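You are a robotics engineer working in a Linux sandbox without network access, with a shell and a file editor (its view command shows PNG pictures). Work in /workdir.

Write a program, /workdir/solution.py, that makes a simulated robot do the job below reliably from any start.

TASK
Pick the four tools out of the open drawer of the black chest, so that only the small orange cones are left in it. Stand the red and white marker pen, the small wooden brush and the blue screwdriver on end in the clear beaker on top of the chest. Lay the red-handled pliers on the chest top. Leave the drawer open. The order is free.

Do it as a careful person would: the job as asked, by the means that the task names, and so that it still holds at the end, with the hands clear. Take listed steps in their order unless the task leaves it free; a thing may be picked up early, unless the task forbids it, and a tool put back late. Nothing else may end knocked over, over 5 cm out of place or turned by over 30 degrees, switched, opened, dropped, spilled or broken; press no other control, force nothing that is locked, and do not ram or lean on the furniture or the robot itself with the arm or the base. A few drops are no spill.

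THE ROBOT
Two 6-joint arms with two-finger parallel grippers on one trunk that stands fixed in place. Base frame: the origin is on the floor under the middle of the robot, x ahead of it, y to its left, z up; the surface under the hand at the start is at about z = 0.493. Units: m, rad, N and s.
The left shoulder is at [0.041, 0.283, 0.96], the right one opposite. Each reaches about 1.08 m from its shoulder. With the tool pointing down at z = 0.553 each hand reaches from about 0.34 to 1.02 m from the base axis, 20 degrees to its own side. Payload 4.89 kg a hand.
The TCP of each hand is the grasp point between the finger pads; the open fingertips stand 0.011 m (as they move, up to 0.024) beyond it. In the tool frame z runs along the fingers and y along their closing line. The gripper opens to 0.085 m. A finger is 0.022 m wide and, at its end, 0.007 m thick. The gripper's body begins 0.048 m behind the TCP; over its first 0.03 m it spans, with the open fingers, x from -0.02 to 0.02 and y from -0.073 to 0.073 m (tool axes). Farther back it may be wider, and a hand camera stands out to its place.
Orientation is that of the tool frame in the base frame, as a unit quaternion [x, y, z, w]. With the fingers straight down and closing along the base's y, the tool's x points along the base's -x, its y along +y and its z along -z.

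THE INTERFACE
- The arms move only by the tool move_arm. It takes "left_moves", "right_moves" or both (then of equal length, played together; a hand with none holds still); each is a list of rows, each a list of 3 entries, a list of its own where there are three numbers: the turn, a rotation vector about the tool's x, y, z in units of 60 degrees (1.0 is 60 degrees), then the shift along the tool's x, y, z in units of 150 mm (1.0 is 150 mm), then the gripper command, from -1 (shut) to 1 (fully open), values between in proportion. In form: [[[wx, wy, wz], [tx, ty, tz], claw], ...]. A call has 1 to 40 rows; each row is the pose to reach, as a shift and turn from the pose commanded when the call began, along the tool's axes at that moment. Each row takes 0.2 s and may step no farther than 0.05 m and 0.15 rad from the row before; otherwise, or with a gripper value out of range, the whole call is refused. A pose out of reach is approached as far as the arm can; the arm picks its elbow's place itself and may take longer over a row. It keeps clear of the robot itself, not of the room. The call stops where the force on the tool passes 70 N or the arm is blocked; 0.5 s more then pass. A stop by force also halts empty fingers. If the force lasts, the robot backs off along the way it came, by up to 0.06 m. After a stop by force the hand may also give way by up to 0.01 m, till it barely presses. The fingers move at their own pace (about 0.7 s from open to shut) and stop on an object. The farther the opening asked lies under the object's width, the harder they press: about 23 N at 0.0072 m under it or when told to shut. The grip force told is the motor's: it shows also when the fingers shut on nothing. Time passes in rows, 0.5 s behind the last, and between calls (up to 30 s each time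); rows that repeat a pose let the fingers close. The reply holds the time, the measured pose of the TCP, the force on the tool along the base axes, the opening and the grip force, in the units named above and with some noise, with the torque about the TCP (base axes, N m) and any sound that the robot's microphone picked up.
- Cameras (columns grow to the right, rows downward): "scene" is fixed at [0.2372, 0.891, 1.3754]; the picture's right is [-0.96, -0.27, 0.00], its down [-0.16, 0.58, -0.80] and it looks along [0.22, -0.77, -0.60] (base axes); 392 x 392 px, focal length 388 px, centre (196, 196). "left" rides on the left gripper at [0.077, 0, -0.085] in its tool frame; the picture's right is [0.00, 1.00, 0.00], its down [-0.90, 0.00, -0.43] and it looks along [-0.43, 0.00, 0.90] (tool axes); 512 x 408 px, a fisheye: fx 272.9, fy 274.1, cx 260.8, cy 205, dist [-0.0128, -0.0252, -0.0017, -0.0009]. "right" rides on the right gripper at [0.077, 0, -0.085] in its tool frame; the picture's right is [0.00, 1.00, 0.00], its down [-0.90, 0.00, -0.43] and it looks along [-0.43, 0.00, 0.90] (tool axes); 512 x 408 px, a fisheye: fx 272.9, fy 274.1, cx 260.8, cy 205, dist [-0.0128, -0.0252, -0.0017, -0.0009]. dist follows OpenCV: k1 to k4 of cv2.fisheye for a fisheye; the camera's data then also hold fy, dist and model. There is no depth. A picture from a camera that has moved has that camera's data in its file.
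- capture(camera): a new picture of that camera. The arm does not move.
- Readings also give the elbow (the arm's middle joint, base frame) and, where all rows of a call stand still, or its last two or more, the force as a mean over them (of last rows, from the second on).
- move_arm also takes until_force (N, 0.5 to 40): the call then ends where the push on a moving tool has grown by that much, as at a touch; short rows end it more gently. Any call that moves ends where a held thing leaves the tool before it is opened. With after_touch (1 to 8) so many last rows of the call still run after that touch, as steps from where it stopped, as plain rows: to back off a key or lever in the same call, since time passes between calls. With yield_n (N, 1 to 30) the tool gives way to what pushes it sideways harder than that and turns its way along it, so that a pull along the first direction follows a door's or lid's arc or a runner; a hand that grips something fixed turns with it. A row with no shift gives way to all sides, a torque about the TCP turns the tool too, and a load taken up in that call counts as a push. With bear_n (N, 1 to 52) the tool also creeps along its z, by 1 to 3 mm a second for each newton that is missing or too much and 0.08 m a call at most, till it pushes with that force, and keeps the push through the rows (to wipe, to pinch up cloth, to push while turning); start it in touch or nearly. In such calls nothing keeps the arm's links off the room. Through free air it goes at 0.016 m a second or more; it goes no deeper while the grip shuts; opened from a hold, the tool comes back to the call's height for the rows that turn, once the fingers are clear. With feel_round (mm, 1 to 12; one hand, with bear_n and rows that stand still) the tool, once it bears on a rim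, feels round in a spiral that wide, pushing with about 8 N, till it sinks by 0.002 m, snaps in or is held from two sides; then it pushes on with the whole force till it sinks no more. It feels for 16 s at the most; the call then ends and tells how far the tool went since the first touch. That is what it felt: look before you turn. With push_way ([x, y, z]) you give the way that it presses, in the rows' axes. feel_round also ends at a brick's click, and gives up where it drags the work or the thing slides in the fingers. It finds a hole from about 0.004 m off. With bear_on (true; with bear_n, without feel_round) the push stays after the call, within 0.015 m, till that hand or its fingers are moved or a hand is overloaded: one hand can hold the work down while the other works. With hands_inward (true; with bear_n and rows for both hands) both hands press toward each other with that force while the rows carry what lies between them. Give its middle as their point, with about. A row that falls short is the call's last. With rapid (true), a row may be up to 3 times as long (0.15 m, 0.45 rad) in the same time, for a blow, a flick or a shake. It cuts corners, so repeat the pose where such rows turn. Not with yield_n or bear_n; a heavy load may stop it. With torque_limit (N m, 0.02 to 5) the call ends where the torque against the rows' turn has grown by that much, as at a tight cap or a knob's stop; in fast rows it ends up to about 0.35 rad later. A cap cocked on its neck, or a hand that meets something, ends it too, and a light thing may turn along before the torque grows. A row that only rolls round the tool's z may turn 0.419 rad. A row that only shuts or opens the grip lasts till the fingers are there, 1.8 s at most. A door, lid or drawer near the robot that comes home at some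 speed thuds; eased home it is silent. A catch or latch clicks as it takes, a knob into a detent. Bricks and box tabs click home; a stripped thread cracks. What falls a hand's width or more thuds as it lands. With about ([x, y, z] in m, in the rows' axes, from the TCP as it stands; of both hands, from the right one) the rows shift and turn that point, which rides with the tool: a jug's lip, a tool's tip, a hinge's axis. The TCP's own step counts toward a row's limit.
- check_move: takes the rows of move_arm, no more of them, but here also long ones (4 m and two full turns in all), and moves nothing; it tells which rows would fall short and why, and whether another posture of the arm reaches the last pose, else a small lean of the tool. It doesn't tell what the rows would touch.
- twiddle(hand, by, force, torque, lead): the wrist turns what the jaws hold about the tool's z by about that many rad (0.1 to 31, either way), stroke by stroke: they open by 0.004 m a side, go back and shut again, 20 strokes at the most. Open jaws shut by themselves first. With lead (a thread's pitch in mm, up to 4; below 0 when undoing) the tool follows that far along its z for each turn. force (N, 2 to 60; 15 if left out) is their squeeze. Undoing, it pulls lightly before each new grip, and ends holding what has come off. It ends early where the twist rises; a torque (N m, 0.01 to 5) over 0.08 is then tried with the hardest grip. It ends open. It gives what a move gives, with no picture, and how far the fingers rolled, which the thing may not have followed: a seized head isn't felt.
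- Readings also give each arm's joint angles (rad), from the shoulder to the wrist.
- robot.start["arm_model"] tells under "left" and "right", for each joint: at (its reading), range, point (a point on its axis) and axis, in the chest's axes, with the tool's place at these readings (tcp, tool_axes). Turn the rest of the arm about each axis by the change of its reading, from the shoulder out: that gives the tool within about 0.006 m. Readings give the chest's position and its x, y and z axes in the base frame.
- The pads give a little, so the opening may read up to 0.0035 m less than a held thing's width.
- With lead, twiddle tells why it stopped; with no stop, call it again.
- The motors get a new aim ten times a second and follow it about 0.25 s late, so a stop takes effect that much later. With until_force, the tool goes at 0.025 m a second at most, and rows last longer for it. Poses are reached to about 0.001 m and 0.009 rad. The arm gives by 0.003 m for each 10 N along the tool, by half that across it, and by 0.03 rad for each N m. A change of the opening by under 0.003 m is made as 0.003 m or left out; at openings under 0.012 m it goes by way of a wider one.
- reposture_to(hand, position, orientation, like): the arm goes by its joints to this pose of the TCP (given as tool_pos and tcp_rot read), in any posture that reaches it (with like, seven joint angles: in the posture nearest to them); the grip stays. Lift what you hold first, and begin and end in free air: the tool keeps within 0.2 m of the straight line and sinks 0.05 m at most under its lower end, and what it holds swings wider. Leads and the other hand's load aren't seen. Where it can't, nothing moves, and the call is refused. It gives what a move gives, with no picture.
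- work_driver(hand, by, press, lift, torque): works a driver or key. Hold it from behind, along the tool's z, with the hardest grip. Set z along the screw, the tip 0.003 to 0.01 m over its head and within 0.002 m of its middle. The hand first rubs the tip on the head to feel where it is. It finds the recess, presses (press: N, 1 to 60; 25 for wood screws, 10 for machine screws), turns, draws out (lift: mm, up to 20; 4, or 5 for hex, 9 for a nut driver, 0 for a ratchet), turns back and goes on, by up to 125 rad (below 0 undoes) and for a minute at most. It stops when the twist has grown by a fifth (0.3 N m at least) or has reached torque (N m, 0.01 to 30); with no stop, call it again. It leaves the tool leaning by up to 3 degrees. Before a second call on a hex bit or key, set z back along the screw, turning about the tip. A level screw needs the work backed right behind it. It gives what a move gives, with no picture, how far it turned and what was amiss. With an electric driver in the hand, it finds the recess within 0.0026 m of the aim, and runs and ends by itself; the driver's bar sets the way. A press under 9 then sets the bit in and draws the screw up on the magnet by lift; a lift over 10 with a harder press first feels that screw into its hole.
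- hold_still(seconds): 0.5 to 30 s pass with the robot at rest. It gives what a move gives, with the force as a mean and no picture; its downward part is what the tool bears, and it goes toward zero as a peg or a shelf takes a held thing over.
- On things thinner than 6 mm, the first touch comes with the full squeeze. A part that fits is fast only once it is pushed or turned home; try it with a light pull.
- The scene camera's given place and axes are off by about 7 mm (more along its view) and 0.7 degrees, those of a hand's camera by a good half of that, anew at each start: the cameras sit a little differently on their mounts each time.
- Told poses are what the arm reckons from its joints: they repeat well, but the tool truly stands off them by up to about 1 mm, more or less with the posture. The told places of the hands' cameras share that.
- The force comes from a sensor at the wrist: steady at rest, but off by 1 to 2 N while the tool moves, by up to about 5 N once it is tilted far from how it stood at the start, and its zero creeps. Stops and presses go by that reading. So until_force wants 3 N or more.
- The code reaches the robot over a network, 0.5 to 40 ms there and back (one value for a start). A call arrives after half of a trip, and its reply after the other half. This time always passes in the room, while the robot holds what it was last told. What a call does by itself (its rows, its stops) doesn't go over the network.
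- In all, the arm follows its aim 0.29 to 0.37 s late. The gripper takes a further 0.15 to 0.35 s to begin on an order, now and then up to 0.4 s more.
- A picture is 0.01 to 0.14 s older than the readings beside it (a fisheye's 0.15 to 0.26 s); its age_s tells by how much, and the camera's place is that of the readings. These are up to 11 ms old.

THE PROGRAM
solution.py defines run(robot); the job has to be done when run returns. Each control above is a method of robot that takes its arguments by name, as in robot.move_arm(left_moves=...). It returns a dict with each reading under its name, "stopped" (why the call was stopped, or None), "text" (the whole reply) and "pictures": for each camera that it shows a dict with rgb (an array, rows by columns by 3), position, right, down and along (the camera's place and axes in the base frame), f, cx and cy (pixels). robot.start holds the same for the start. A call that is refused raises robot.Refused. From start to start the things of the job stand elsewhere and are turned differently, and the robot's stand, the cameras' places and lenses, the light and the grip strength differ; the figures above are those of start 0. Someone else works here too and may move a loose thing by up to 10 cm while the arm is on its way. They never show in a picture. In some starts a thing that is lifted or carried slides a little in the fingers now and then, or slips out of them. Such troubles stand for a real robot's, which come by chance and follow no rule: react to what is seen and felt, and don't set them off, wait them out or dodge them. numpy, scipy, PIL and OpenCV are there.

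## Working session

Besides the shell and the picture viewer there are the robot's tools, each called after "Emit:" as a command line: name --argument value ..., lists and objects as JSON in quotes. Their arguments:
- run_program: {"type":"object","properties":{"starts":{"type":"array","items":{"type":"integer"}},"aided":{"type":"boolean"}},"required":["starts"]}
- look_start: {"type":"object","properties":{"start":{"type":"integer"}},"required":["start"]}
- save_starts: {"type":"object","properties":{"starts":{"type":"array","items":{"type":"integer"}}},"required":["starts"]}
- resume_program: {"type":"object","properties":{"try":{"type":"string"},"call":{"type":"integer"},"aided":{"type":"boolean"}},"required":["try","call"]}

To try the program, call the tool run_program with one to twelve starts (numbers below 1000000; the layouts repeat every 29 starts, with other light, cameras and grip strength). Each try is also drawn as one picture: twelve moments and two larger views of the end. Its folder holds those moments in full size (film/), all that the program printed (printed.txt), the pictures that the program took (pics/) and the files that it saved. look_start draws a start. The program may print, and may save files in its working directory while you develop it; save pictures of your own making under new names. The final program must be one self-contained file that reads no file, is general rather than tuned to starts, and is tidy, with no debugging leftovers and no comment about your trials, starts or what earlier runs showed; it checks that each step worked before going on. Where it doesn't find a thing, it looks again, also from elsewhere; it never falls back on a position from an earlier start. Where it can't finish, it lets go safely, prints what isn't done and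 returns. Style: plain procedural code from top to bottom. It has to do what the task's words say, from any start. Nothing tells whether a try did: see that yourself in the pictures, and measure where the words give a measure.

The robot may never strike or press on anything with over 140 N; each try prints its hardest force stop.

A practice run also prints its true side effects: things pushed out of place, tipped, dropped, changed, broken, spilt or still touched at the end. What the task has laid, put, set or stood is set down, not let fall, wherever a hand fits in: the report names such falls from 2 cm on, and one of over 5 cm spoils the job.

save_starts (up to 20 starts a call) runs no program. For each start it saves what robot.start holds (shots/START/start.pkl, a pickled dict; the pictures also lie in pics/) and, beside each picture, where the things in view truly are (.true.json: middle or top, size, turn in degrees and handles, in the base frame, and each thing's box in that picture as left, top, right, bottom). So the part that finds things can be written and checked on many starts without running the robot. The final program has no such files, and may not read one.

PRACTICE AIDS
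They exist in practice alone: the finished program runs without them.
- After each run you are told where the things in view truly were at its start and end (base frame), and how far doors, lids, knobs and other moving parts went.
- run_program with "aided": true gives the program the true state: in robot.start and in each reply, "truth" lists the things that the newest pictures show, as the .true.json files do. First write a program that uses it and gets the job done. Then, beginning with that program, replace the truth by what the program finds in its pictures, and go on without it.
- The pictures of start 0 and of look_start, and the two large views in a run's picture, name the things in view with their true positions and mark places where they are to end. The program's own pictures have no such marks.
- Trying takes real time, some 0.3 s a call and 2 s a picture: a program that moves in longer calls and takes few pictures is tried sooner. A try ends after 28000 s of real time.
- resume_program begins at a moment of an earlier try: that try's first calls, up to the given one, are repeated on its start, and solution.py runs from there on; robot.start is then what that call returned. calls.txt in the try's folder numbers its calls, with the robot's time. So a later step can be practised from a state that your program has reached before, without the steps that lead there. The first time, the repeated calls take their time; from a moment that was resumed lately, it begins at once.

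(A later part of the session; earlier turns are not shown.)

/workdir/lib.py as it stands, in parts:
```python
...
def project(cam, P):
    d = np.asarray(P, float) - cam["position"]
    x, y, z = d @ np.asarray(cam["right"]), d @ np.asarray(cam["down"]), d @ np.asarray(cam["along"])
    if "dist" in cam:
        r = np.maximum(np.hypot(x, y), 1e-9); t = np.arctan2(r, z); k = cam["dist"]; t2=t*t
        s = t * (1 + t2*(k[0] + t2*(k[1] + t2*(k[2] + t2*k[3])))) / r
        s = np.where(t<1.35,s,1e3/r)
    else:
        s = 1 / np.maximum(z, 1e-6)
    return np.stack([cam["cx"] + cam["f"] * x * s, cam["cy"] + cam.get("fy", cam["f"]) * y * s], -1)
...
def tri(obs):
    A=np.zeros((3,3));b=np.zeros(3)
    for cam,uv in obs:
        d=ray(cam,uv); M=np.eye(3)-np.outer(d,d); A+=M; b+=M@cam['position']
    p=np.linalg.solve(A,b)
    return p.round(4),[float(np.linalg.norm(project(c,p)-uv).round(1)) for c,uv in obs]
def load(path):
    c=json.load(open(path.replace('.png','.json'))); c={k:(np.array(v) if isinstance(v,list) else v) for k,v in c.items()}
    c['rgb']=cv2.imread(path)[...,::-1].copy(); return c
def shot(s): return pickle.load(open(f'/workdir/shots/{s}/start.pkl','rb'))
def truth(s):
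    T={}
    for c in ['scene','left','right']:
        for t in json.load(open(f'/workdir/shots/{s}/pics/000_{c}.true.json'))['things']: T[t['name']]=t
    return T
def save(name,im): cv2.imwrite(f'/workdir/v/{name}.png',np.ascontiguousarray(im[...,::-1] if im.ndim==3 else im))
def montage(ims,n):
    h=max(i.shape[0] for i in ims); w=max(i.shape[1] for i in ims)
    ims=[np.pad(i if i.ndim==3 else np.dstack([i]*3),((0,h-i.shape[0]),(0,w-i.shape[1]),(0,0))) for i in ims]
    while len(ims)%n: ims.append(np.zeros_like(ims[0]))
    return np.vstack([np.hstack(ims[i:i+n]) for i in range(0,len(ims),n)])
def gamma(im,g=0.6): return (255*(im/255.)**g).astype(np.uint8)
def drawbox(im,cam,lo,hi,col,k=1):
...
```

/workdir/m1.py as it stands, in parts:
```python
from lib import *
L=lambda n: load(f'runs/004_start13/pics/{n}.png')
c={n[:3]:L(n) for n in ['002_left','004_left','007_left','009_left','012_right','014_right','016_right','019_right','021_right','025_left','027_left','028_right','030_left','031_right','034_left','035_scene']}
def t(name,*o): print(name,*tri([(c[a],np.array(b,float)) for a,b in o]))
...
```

View /workdir/v/a.png

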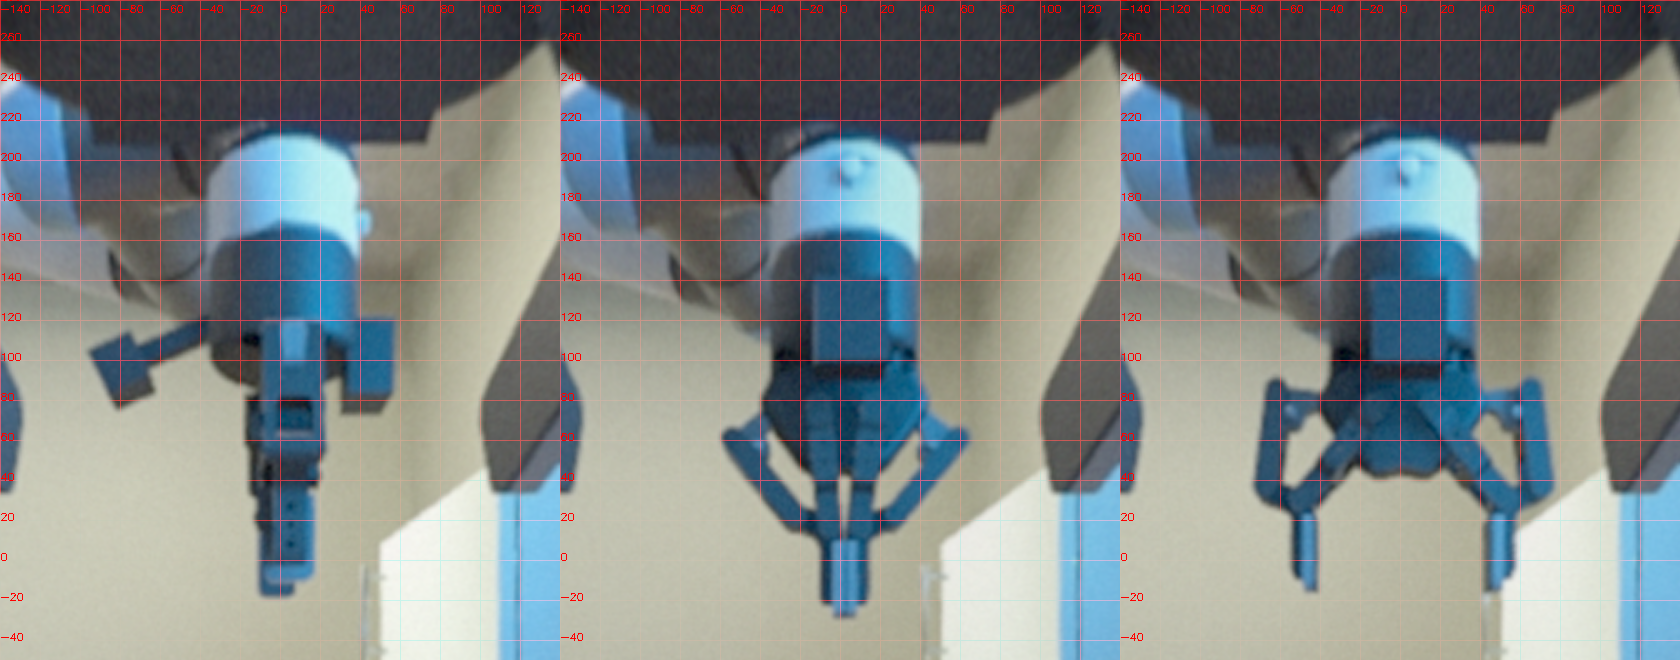

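```bash
cd /workdir; cat > m2.py <<'E'
from lib import *
from scipy.ndimage import gaussian_filter1d, map_coordinates
from scipy.signal import find_peaks
L=lambda n: load(f'runs/004_start13/pics/{n}.png')
c={n[:3]+n[4]:L(n) for n in ['000_left','000_right','002_left','004_left','007_left','009_left','012_right','014_right','016_right','019_right','021_right','028_right','031_right']}
S=1600; W=int(0.65*S); im=np.full((int(0.5*S),W,3),255,np.uint8)
def P(x,z): return (int((x-0.4)*S),int((0.9-z)*S))
for x in np.arange(0.4,1.06,0.05): cv2.line(im,P(x,0.4),P(x,0.9),(225,225,225)); cv2.putText(im,f'{x:.2f}',P(x,0.89),0,0.4,(0,0,0))
for z in np.arange(0.4,0.9,0.05): cv2.line(im,P(0.4,z),P(1.05,z),(225,225,225)); cv2.putText(im,f'{z:.2f}',P(0.4,z),0,0.4,(0,0,0))
import colorsys
for i,(k,cam) in enumerate(c.items()):
    a=np.radians(np.arange(-70,110,0.05)); p=cam['position']
    prof=0
    for dy in np.linspace(-0.06,0.06,15):
        d=np.stack([np.sin(a),0*a+dy,-np.cos(a)],1)
        uv=project(cam,p+d); g=np.log(cam['rgb'].mean(2)+10)
        prof=prof+map_coordinates(g,[uv[:,1],uv[:,0]],order=1,mode='nearest')/15
    gr=gaussian_filter1d(prof,2.5,order=1)
    pk,_=find_peaks(np.abs(gr),height=0.003,prominence=0.002)
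    col=tuple(int(255*v) for v in colorsys.hsv_to_rgb(i/13,1,0.8))
    print(k,p[[0,2]],[(round(np.degrees(a[j]),2),int(gr[j]*1000)) for j in pk if uv[j,1]<340 and uv[j,1]>2].__str__().replace('np.float64',''))
    for j in pk:
        if 2<uv[j,1]<340: cv2.line(im,P(p[0],p[2]),P(p[0]+2*np.sin(a[j]),p[2]-2*np.cos(a[j])),col,1,cv2.LINE_AA)
save('a',im)
E
python3 m2.py
```

```text
000l [0.4365 1.2928] [((-15.45), -11), ((-14.7), 13), ((-12.2), 5), ((-9.85), 7), ((-8.95), 5), ((-7.1), -3), ((-6.4), 4), ((-4.75), 4), ((-1.8), 3), ((1.15), -65), ((1.85), 61), ((2.8), -5), ((4.0), -44), ((5.25), 9), ((6.4), 79), ((7.2), -9), ((13.2), -13), ((14.25), -3), ((15.8), 3), ((16.55), -4), ((18.45), -4), ((24.95), -5), ((25.75), 13), ((27.55), -3), ((28.65), 7), ((29.9), 3), ((31.1), -57), ((32.1), -69), ((32.6), 13), ((33.4), -3), ((33.85), 6), ((34.6), 5), ((37.0), -6), ((37.8), 11), ((38.9), 91), ((43.9), -4), ((49.3), -10), ((50.45), -23), ((50.95), 7), ((51.4), -5), ((52.75), -12)]
000r [0.4308 1.2729] [((-17.6), -5), ((-16.5), -5), ((-15.25), -6), ((-14.4), 24), ((-12.0), 9), ((-11.2), 8), ((-9.85), 5), ((-8.1), 4), ((-6.8), -3), ((-5.7), 3), ((-4.25), 5), ((-2.6), -10), ((-2.1), 5), ((1.3), -3), ((4.1), 14), ((5.2), -58), ((6.2), -9), ((6.7), 12), ((7.85), 80), ((8.65), -8), ((10.0), 6), ((30.3), -5), ((31.85), -6), ((33.1), -95), ((33.75), 3), ((38.95), -4), ((39.85), -3), ((41.25), 51), ((41.8), -4), ((46.9), -9), ((49.85), -3), ((53.0), 4)]
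002l [0.5225 1.0345] [((-16.55), 6), ((-13.95), -4), ((-12.3), 3), ((-10.3), 5), ((-8.75), -11), ((-7.9), -24), ((-7.45), 7), ((-6.75), 19), ((-3.5), -47), ((-2.85), 4), ((-1.15), 76), ((0.6), -6), ((15.5), -4), ((32.25), -4), ((33.15), 11), ((34.55), 3), ((38.15), -89), ((38.75), 4), ((39.55), 7), ((40.1), -3), ((41.1), -17), ((43.05), -3), ((44.1), 7), ((44.75), 3), ((46.2), 3), ((48.85), -3), ((49.7), -6), ((50.4), -5), ((51.35), 26), ((51.9), -5)]
004l [0.4389 0.8269] [((17.0), -3), ((17.6), 52), ((21.8), 73), ((34.35), -4), ((52.2), -9), ((52.75), 15), ((62.7), -125), ((63.2), 19), ((63.95), 14), ((71.15), 7), ((72.25), 8), ((72.95), -16), ((74.3), 4), ((76.55), -4), ((76.9), 3), ((80.9), -3), ((83.1), -8), ((84.15), 4), ((85.0), 23), ((86.75), 5), ((87.65), 137)]
007l [0.6231 0.8054] [((-17.35), -7), ((-16.65), 6), ((9.55), -3), ((14.8), -4), ((28.4), 7), ((31.1), -8), ((31.9), 5), ((33.4), 7), ((37.95), -4), ((39.0), 8), ((39.45), -6), ((40.55), 5), ((51.35), -80), ((51.95), 3)]
009l [0.4365 0.9649] [((27.45), -4), ((42.3), -5), ((42.9), 12), ((43.35), -4), ((43.85), 4), ((50.5), -89), ((51.35), 3), ((58.65), -3), ((62.8), -3), ((64.4), -7), ((66.4), 14), ((68.65), 94), ((72.15), -8), ((73.65), -13), ((75.5), -88), ((76.1), 71), ((77.05), -11), ((78.6), -31), ((79.65), 12), ((82.0), 4), ((83.55), -4), ((86.9), -3), ((88.1), 108)]
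012r [0.6231 0.8047] [((-16.4), -10), ((-15.85), 12), ((-3.85), -3), ((10.05), -3), ((32.3), 15), ((39.8), -5), ((40.35), 7), ((52.5), -89)]
014r [0.4388 0.8258] [((17.8), -15), ((18.25), 50), ((18.8), -3), ((22.5), 106), ((32.5), -12), ((33.1), 3), ((35.35), -6), ((37.0), 6), ((37.7), -13), ((39.25), 11), ((40.65), -6), ((41.8), 5), ((49.6), 13), ((53.45), -8), ((57.15), -3), ((59.2), -8), ((63.45), -55), ((64.15), -51), ((64.8), 14), ((66.55), -3), ((67.9), -3), ((71.1), -3), ((76.3), -3), ((77.55), 4), ((81.8), -3), ((84.3), -12), ((85.25), 22), ((85.6), -17), ((86.0), 27)]
016r [0.5379 1.0755] [((17.45), -6), ((26.1), 15), ((30.1), -3), ((32.0), 3), ((33.6), -7), ((34.95), -92), ((40.4), -3), ((45.35), -4), ((46.5), 14), ((47.0), -5), ((48.55), 56), ((49.1), -21), ((50.75), -3), ((52.95), 7), ((53.8), 3), ((57.1), -7), ((59.95), -3), ((60.55), 4), ((63.65), -3), ((65.9), 6), ((67.15), -5), ((69.95), 5), ((70.9), 63)]
019r [0.7881 1.0751] [((27.55), -3), ((33.0), 5), ((36.4), -3), ((42.1), -4), ((43.95), -3), ((45.65), -4), ((46.75), -7), ((48.55), -3), ((49.3), 5), ((51.55), 6), ((53.75), -11), ((55.3), -4), ((58.6), 7), ((61.9), -7), ((62.45), 86), ((63.8), 4)]
021r [0.8689 1.0753] [((18.3), 4), ((19.0), -3), ((19.45), 4), ((20.25), -4), ((20.75), 6), ((21.65), -5), ((22.25), 8), ((22.9), -8), ((24.45), -35), ((25.1), 4), ((28.65), 6), ((29.2), -4), ((30.25), -3), ((37.9), -3), ((41.3), 25), ((42.0), -50), ((44.55), 3), ((45.4), 5), ((49.7), -6), ((53.2), 6), ((55.55), 4), ((57.35), -6), ((58.0), 71), ((59.75), 4)]
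028r [0.6003 1.0347] [((-52.6), -8), ((-51.05), -3), ((-50.35), 3), ((-49.55), -6), ((-48.0), 3), ((-47.05), -4), ((-45.65), 12), ((-43.3), 11), ((-41.75), -12), ((-41.15), 3), ((-40.55), -3), ((-39.25), 3), ((-37.45), -12), ((-36.0), -11), ((-35.05), -4), ((-33.9), -4), ((-32.1), -3), ((-31.0), -3), ((-30.2), -3), ((-29.3), -5), ((-27.75), -3), ((-27.05), -4), ((-25.7), 15), ((-23.2), 6), ((-21.65), 9), ((-19.5), -3), ((-19.05), 7), ((-17.3), -3), ((-15.55), 3), ((-14.1), 4), ((-13.45), -48), ((-12.85), 3), ((-11.35), -22), ((-10.35), 66), ((-8.75), -10), ((-7.1), -16), ((-6.55), 5), ((-4.5), 5), ((-1.8), -3), ((-0.55), -4), ((-0.1), 3), ((6.0), -5), ((10.8), 4), ((12.75), -8), ((22.5), 11), ((26.9), -4), ((27.95), -4), ((28.65), 3), ((30.2), -6), ((31.55), -104), ((32.2), 4), ((36.45), -3), ((37.3), 4), ((37.7), -3), ((39.3), -3), ((42.25), -4), ((43.6), -8), ((44.3), 21), ((46.7), 59), ((47.3), -19), ((48.45), 3), ((49.05), -6), ((52.1), 5), ((75.3), -26), ((76.7), -27)]
031r [0.6003 1.0347] [((-67.35), 3), ((-52.55), -8), ((-51.1), -4), ((-50.4), 3), ((-49.6), -5), ((-48.0), 4), ((-47.05), -3), ((-45.6), 13), ((-43.35), 12), ((-41.8), -12), ((-41.1), 3), ((-40.5), -4), ((-39.35), 3), ((-37.55), -11), ((-36.05), -11), ((-34.75), -5), ((-33.95), -6), ((-32.95), -3), ((-32.3), -3), ((-31.0), -3), ((-30.15), -5), ((-29.4), -6), ((-27.45), -3), ((-26.35), 10), ((-25.7), 13), ((-21.25), 9), ((-19.9), 3), ((-19.45), -3), ((-19.0), 6), ((-15.75), 3), ((-14.1), 4), ((-13.45), -48), ((-12.85), 3), ((-11.35), -21), ((-10.35), 65), ((-8.75), -9), ((-7.1), -15), ((-6.45), 4), ((-4.6), 5), ((-1.8), -3), ((-0.55), -5), ((4.2), -3), ((6.0), -5), ((10.85), 3), ((12.8), -7), ((22.5), 10), ((27.0), -3), ((28.0), -4), ((28.55), 3), ((30.2), -7), ((31.55), -105), ((32.15), 4), ((41.55),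 -5), ((43.65), -9), ((44.25), 22), ((46.7), 60), ((47.3), -19), ((49.45), -7), ((52.2), 6), ((76.75), -29), ((77.4), -29)]
```

View /workdir/v/a.png

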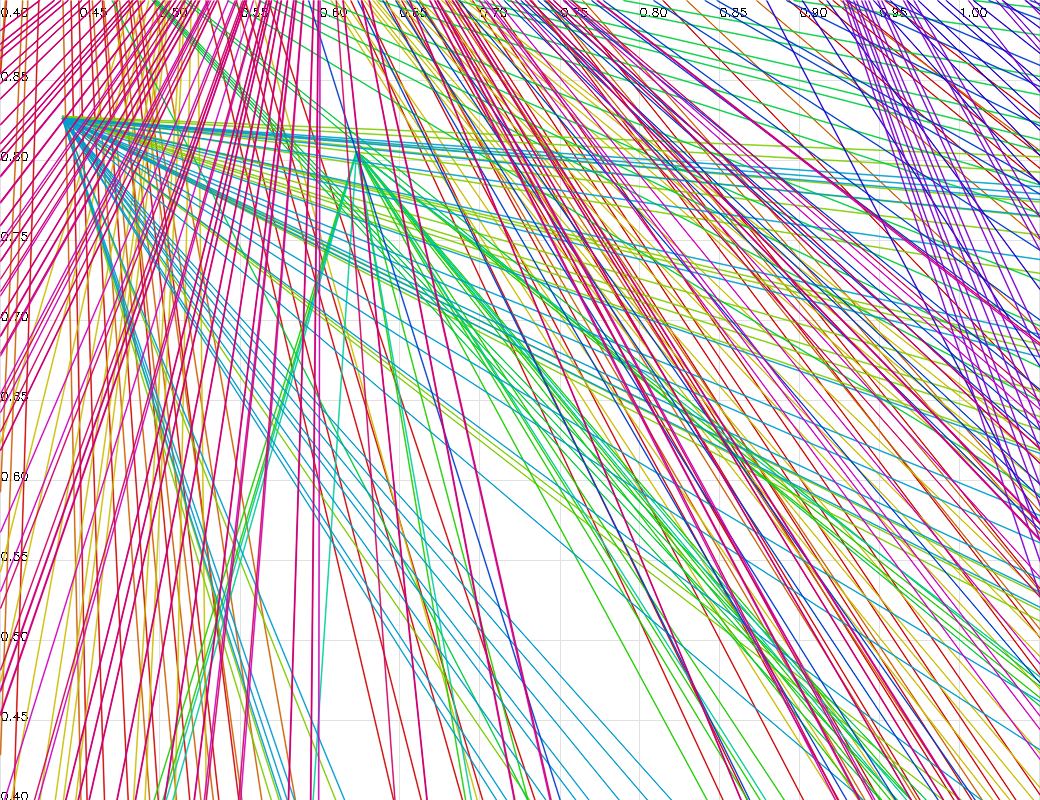

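```bash
cd /workdir; cat > m3.py <<'E'
from lib import *
sc=lambda s: shot(s)['pictures']['scene']
print(tri([(sc(1),(30,57)),(sc(2),(53,67)),(sc(11),(45,31)),(sc(4),(83,48))]))
print(tri([(sc(1),(161,59)),(sc(2),(168,70)),(sc(11),(183,31)),(sc(4),(187,58)),(sc(3),(135,66)),(sc(9),(124,67))]))
B=[((-0.555,-0.64,0.44),(-0.537,0.64,0.634)),((-0.537,-0.607,0.48),(-0.521,0.607,0.602)),((-0.169,-0.607,0.48),(-0.155,0.607,0.602)),
((-0.537,-0.607,0.48),(-0.155,-0.593,0.602)),((-0.537,0.593,0.48),(-0.155,0.607,0.602)),
((-0.215,-0.644,0.638),(0.2,0.644,0.8)),((-0.227,-0.65,0.8),(0.219,0.65,0.82)),((-0.258,-0.09,0.72),(-0.215,0.09,0.745)),
((-0.24,-1.16,0),(0.19,-0.66,1.08)),((0.035,-0.262,0.947),(0.07,0.70,1.5)),((-0.03,-0.02,0.82),(0.18,0.45,0.83))]
ims=[]
L=lambda n: load(f'runs/004_start13/pics/{n}.png')
for s,cam in [(13,L('016_right')),(13,L('009_left')),(13,L('025_left')),(0,shot(0)['pictures']['right']),(13,L('035_scene')),(2,sc(2))]:
    o=np.array(truth(s)['black chest top']['top'])*[1,1,0]
    k=1.3 if 'dist' in cam else 1.35
    im=cv2.resize(gamma(cam['rgb'],0.6),None,fx=k,fy=k,interpolation=cv2.INTER_CUBIC)
    for lo,hi in B: drawbox(im,cam,o+lo,o+hi,(255,0,0),k)
    ims.append(im)
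save('a',montage(ims,3))
E
python3 m3.py
```

```text
(array([ 1.3127, -0.4616,  1.0863]), [1.0, 1.1, 5.4, 3.0])
(array([ 0.8254, -0.4151,  1.1079]), [3.1, 3.6, 5.0, 1.8, 6.7, 5.0])
```

View /workdir/v/a.png

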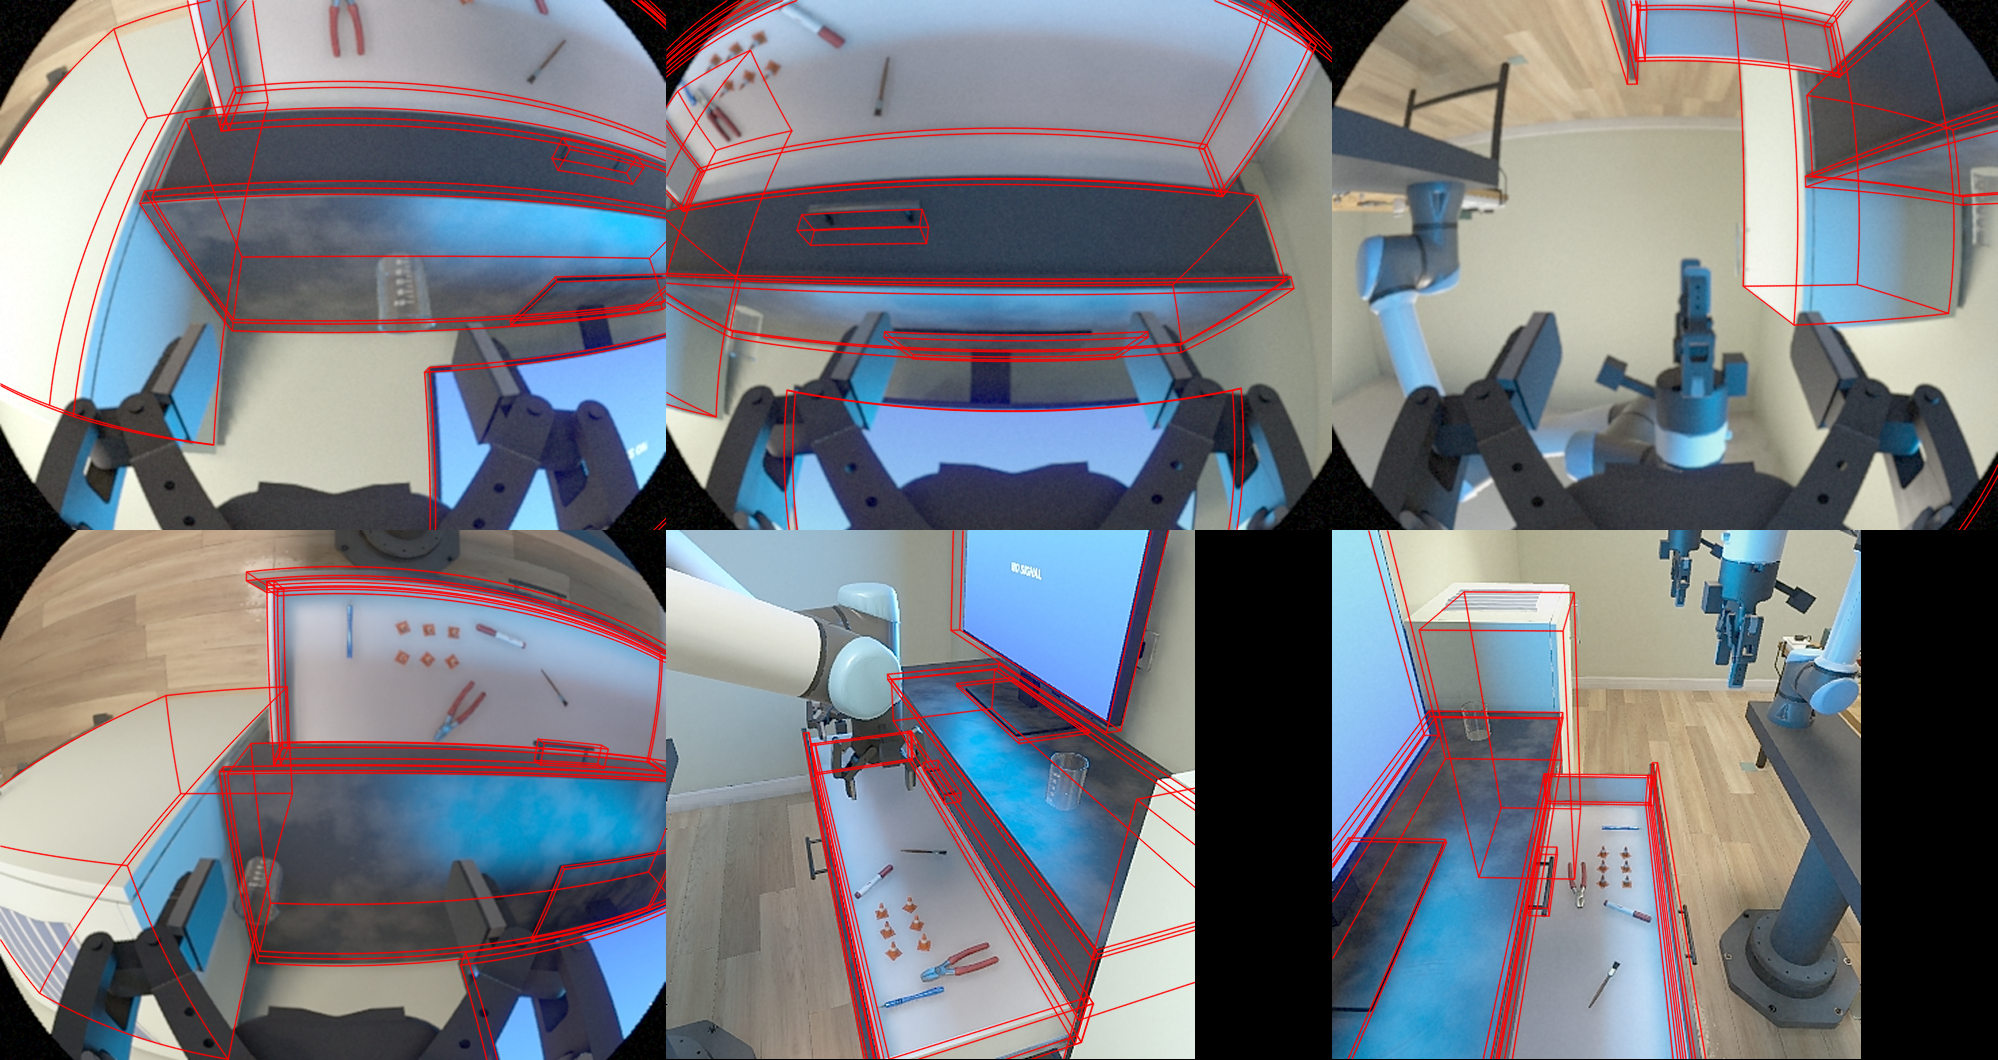

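```bash
cd /workdir; cat > m4.py <<'E'
from lib import *
L=lambda n: load(f'runs/004_start13/pics/{n}.png')
T=truth(13); ims=[]
for n,cam,yaw,z in [('pliers',L('012_right'),-174,0.503),('precision screwdriver',L('012_right'),180,0.5),('marker pen',L('007_left'),37,0.502),('dusting brush',L('007_left'),-22,0.497),('c',L('012_right'),0,0.496)]:
    c=np.array(T[n]['centre'] if n in T else [0.645,-0.065,0]); a=np.radians(yaw); r=0.00025
    U,V=np.meshgrid(np.arange(-0.1,0.1,r),np.arange(0.04,-0.04,-r))
    P=np.dstack([c[0]+U*np.cos(a)-V*np.sin(a),c[1]+U*np.sin(a)+V*np.cos(a),z+0*U])
    uv=project(cam,P).astype(np.float32); o=cv2.remap(cam['rgb'],uv[...,0],uv[...,1],cv2.INTER_CUBIC)
    o=np.clip(o/np.median(o.reshape(-1,3),0)*200,0,255).astype(np.uint8)
    for i in range(0,o.shape[1],40): o[::6,i]=0; cv2.putText(o,f'{(i*r-0.1)*1000:.0f}',(i,12),0,0.35,(255,0,0))
    for i in range(0,o.shape[0],40): o[i,::6]=0; cv2.putText(o,f'{(0.04-i*r)*1000:.0f}',(0,i),0,0.35,(255,0,0))
    ims.append(o)
save('a',montage(ims,2))
E
python3 m4.py
```

```text
(no output)
```

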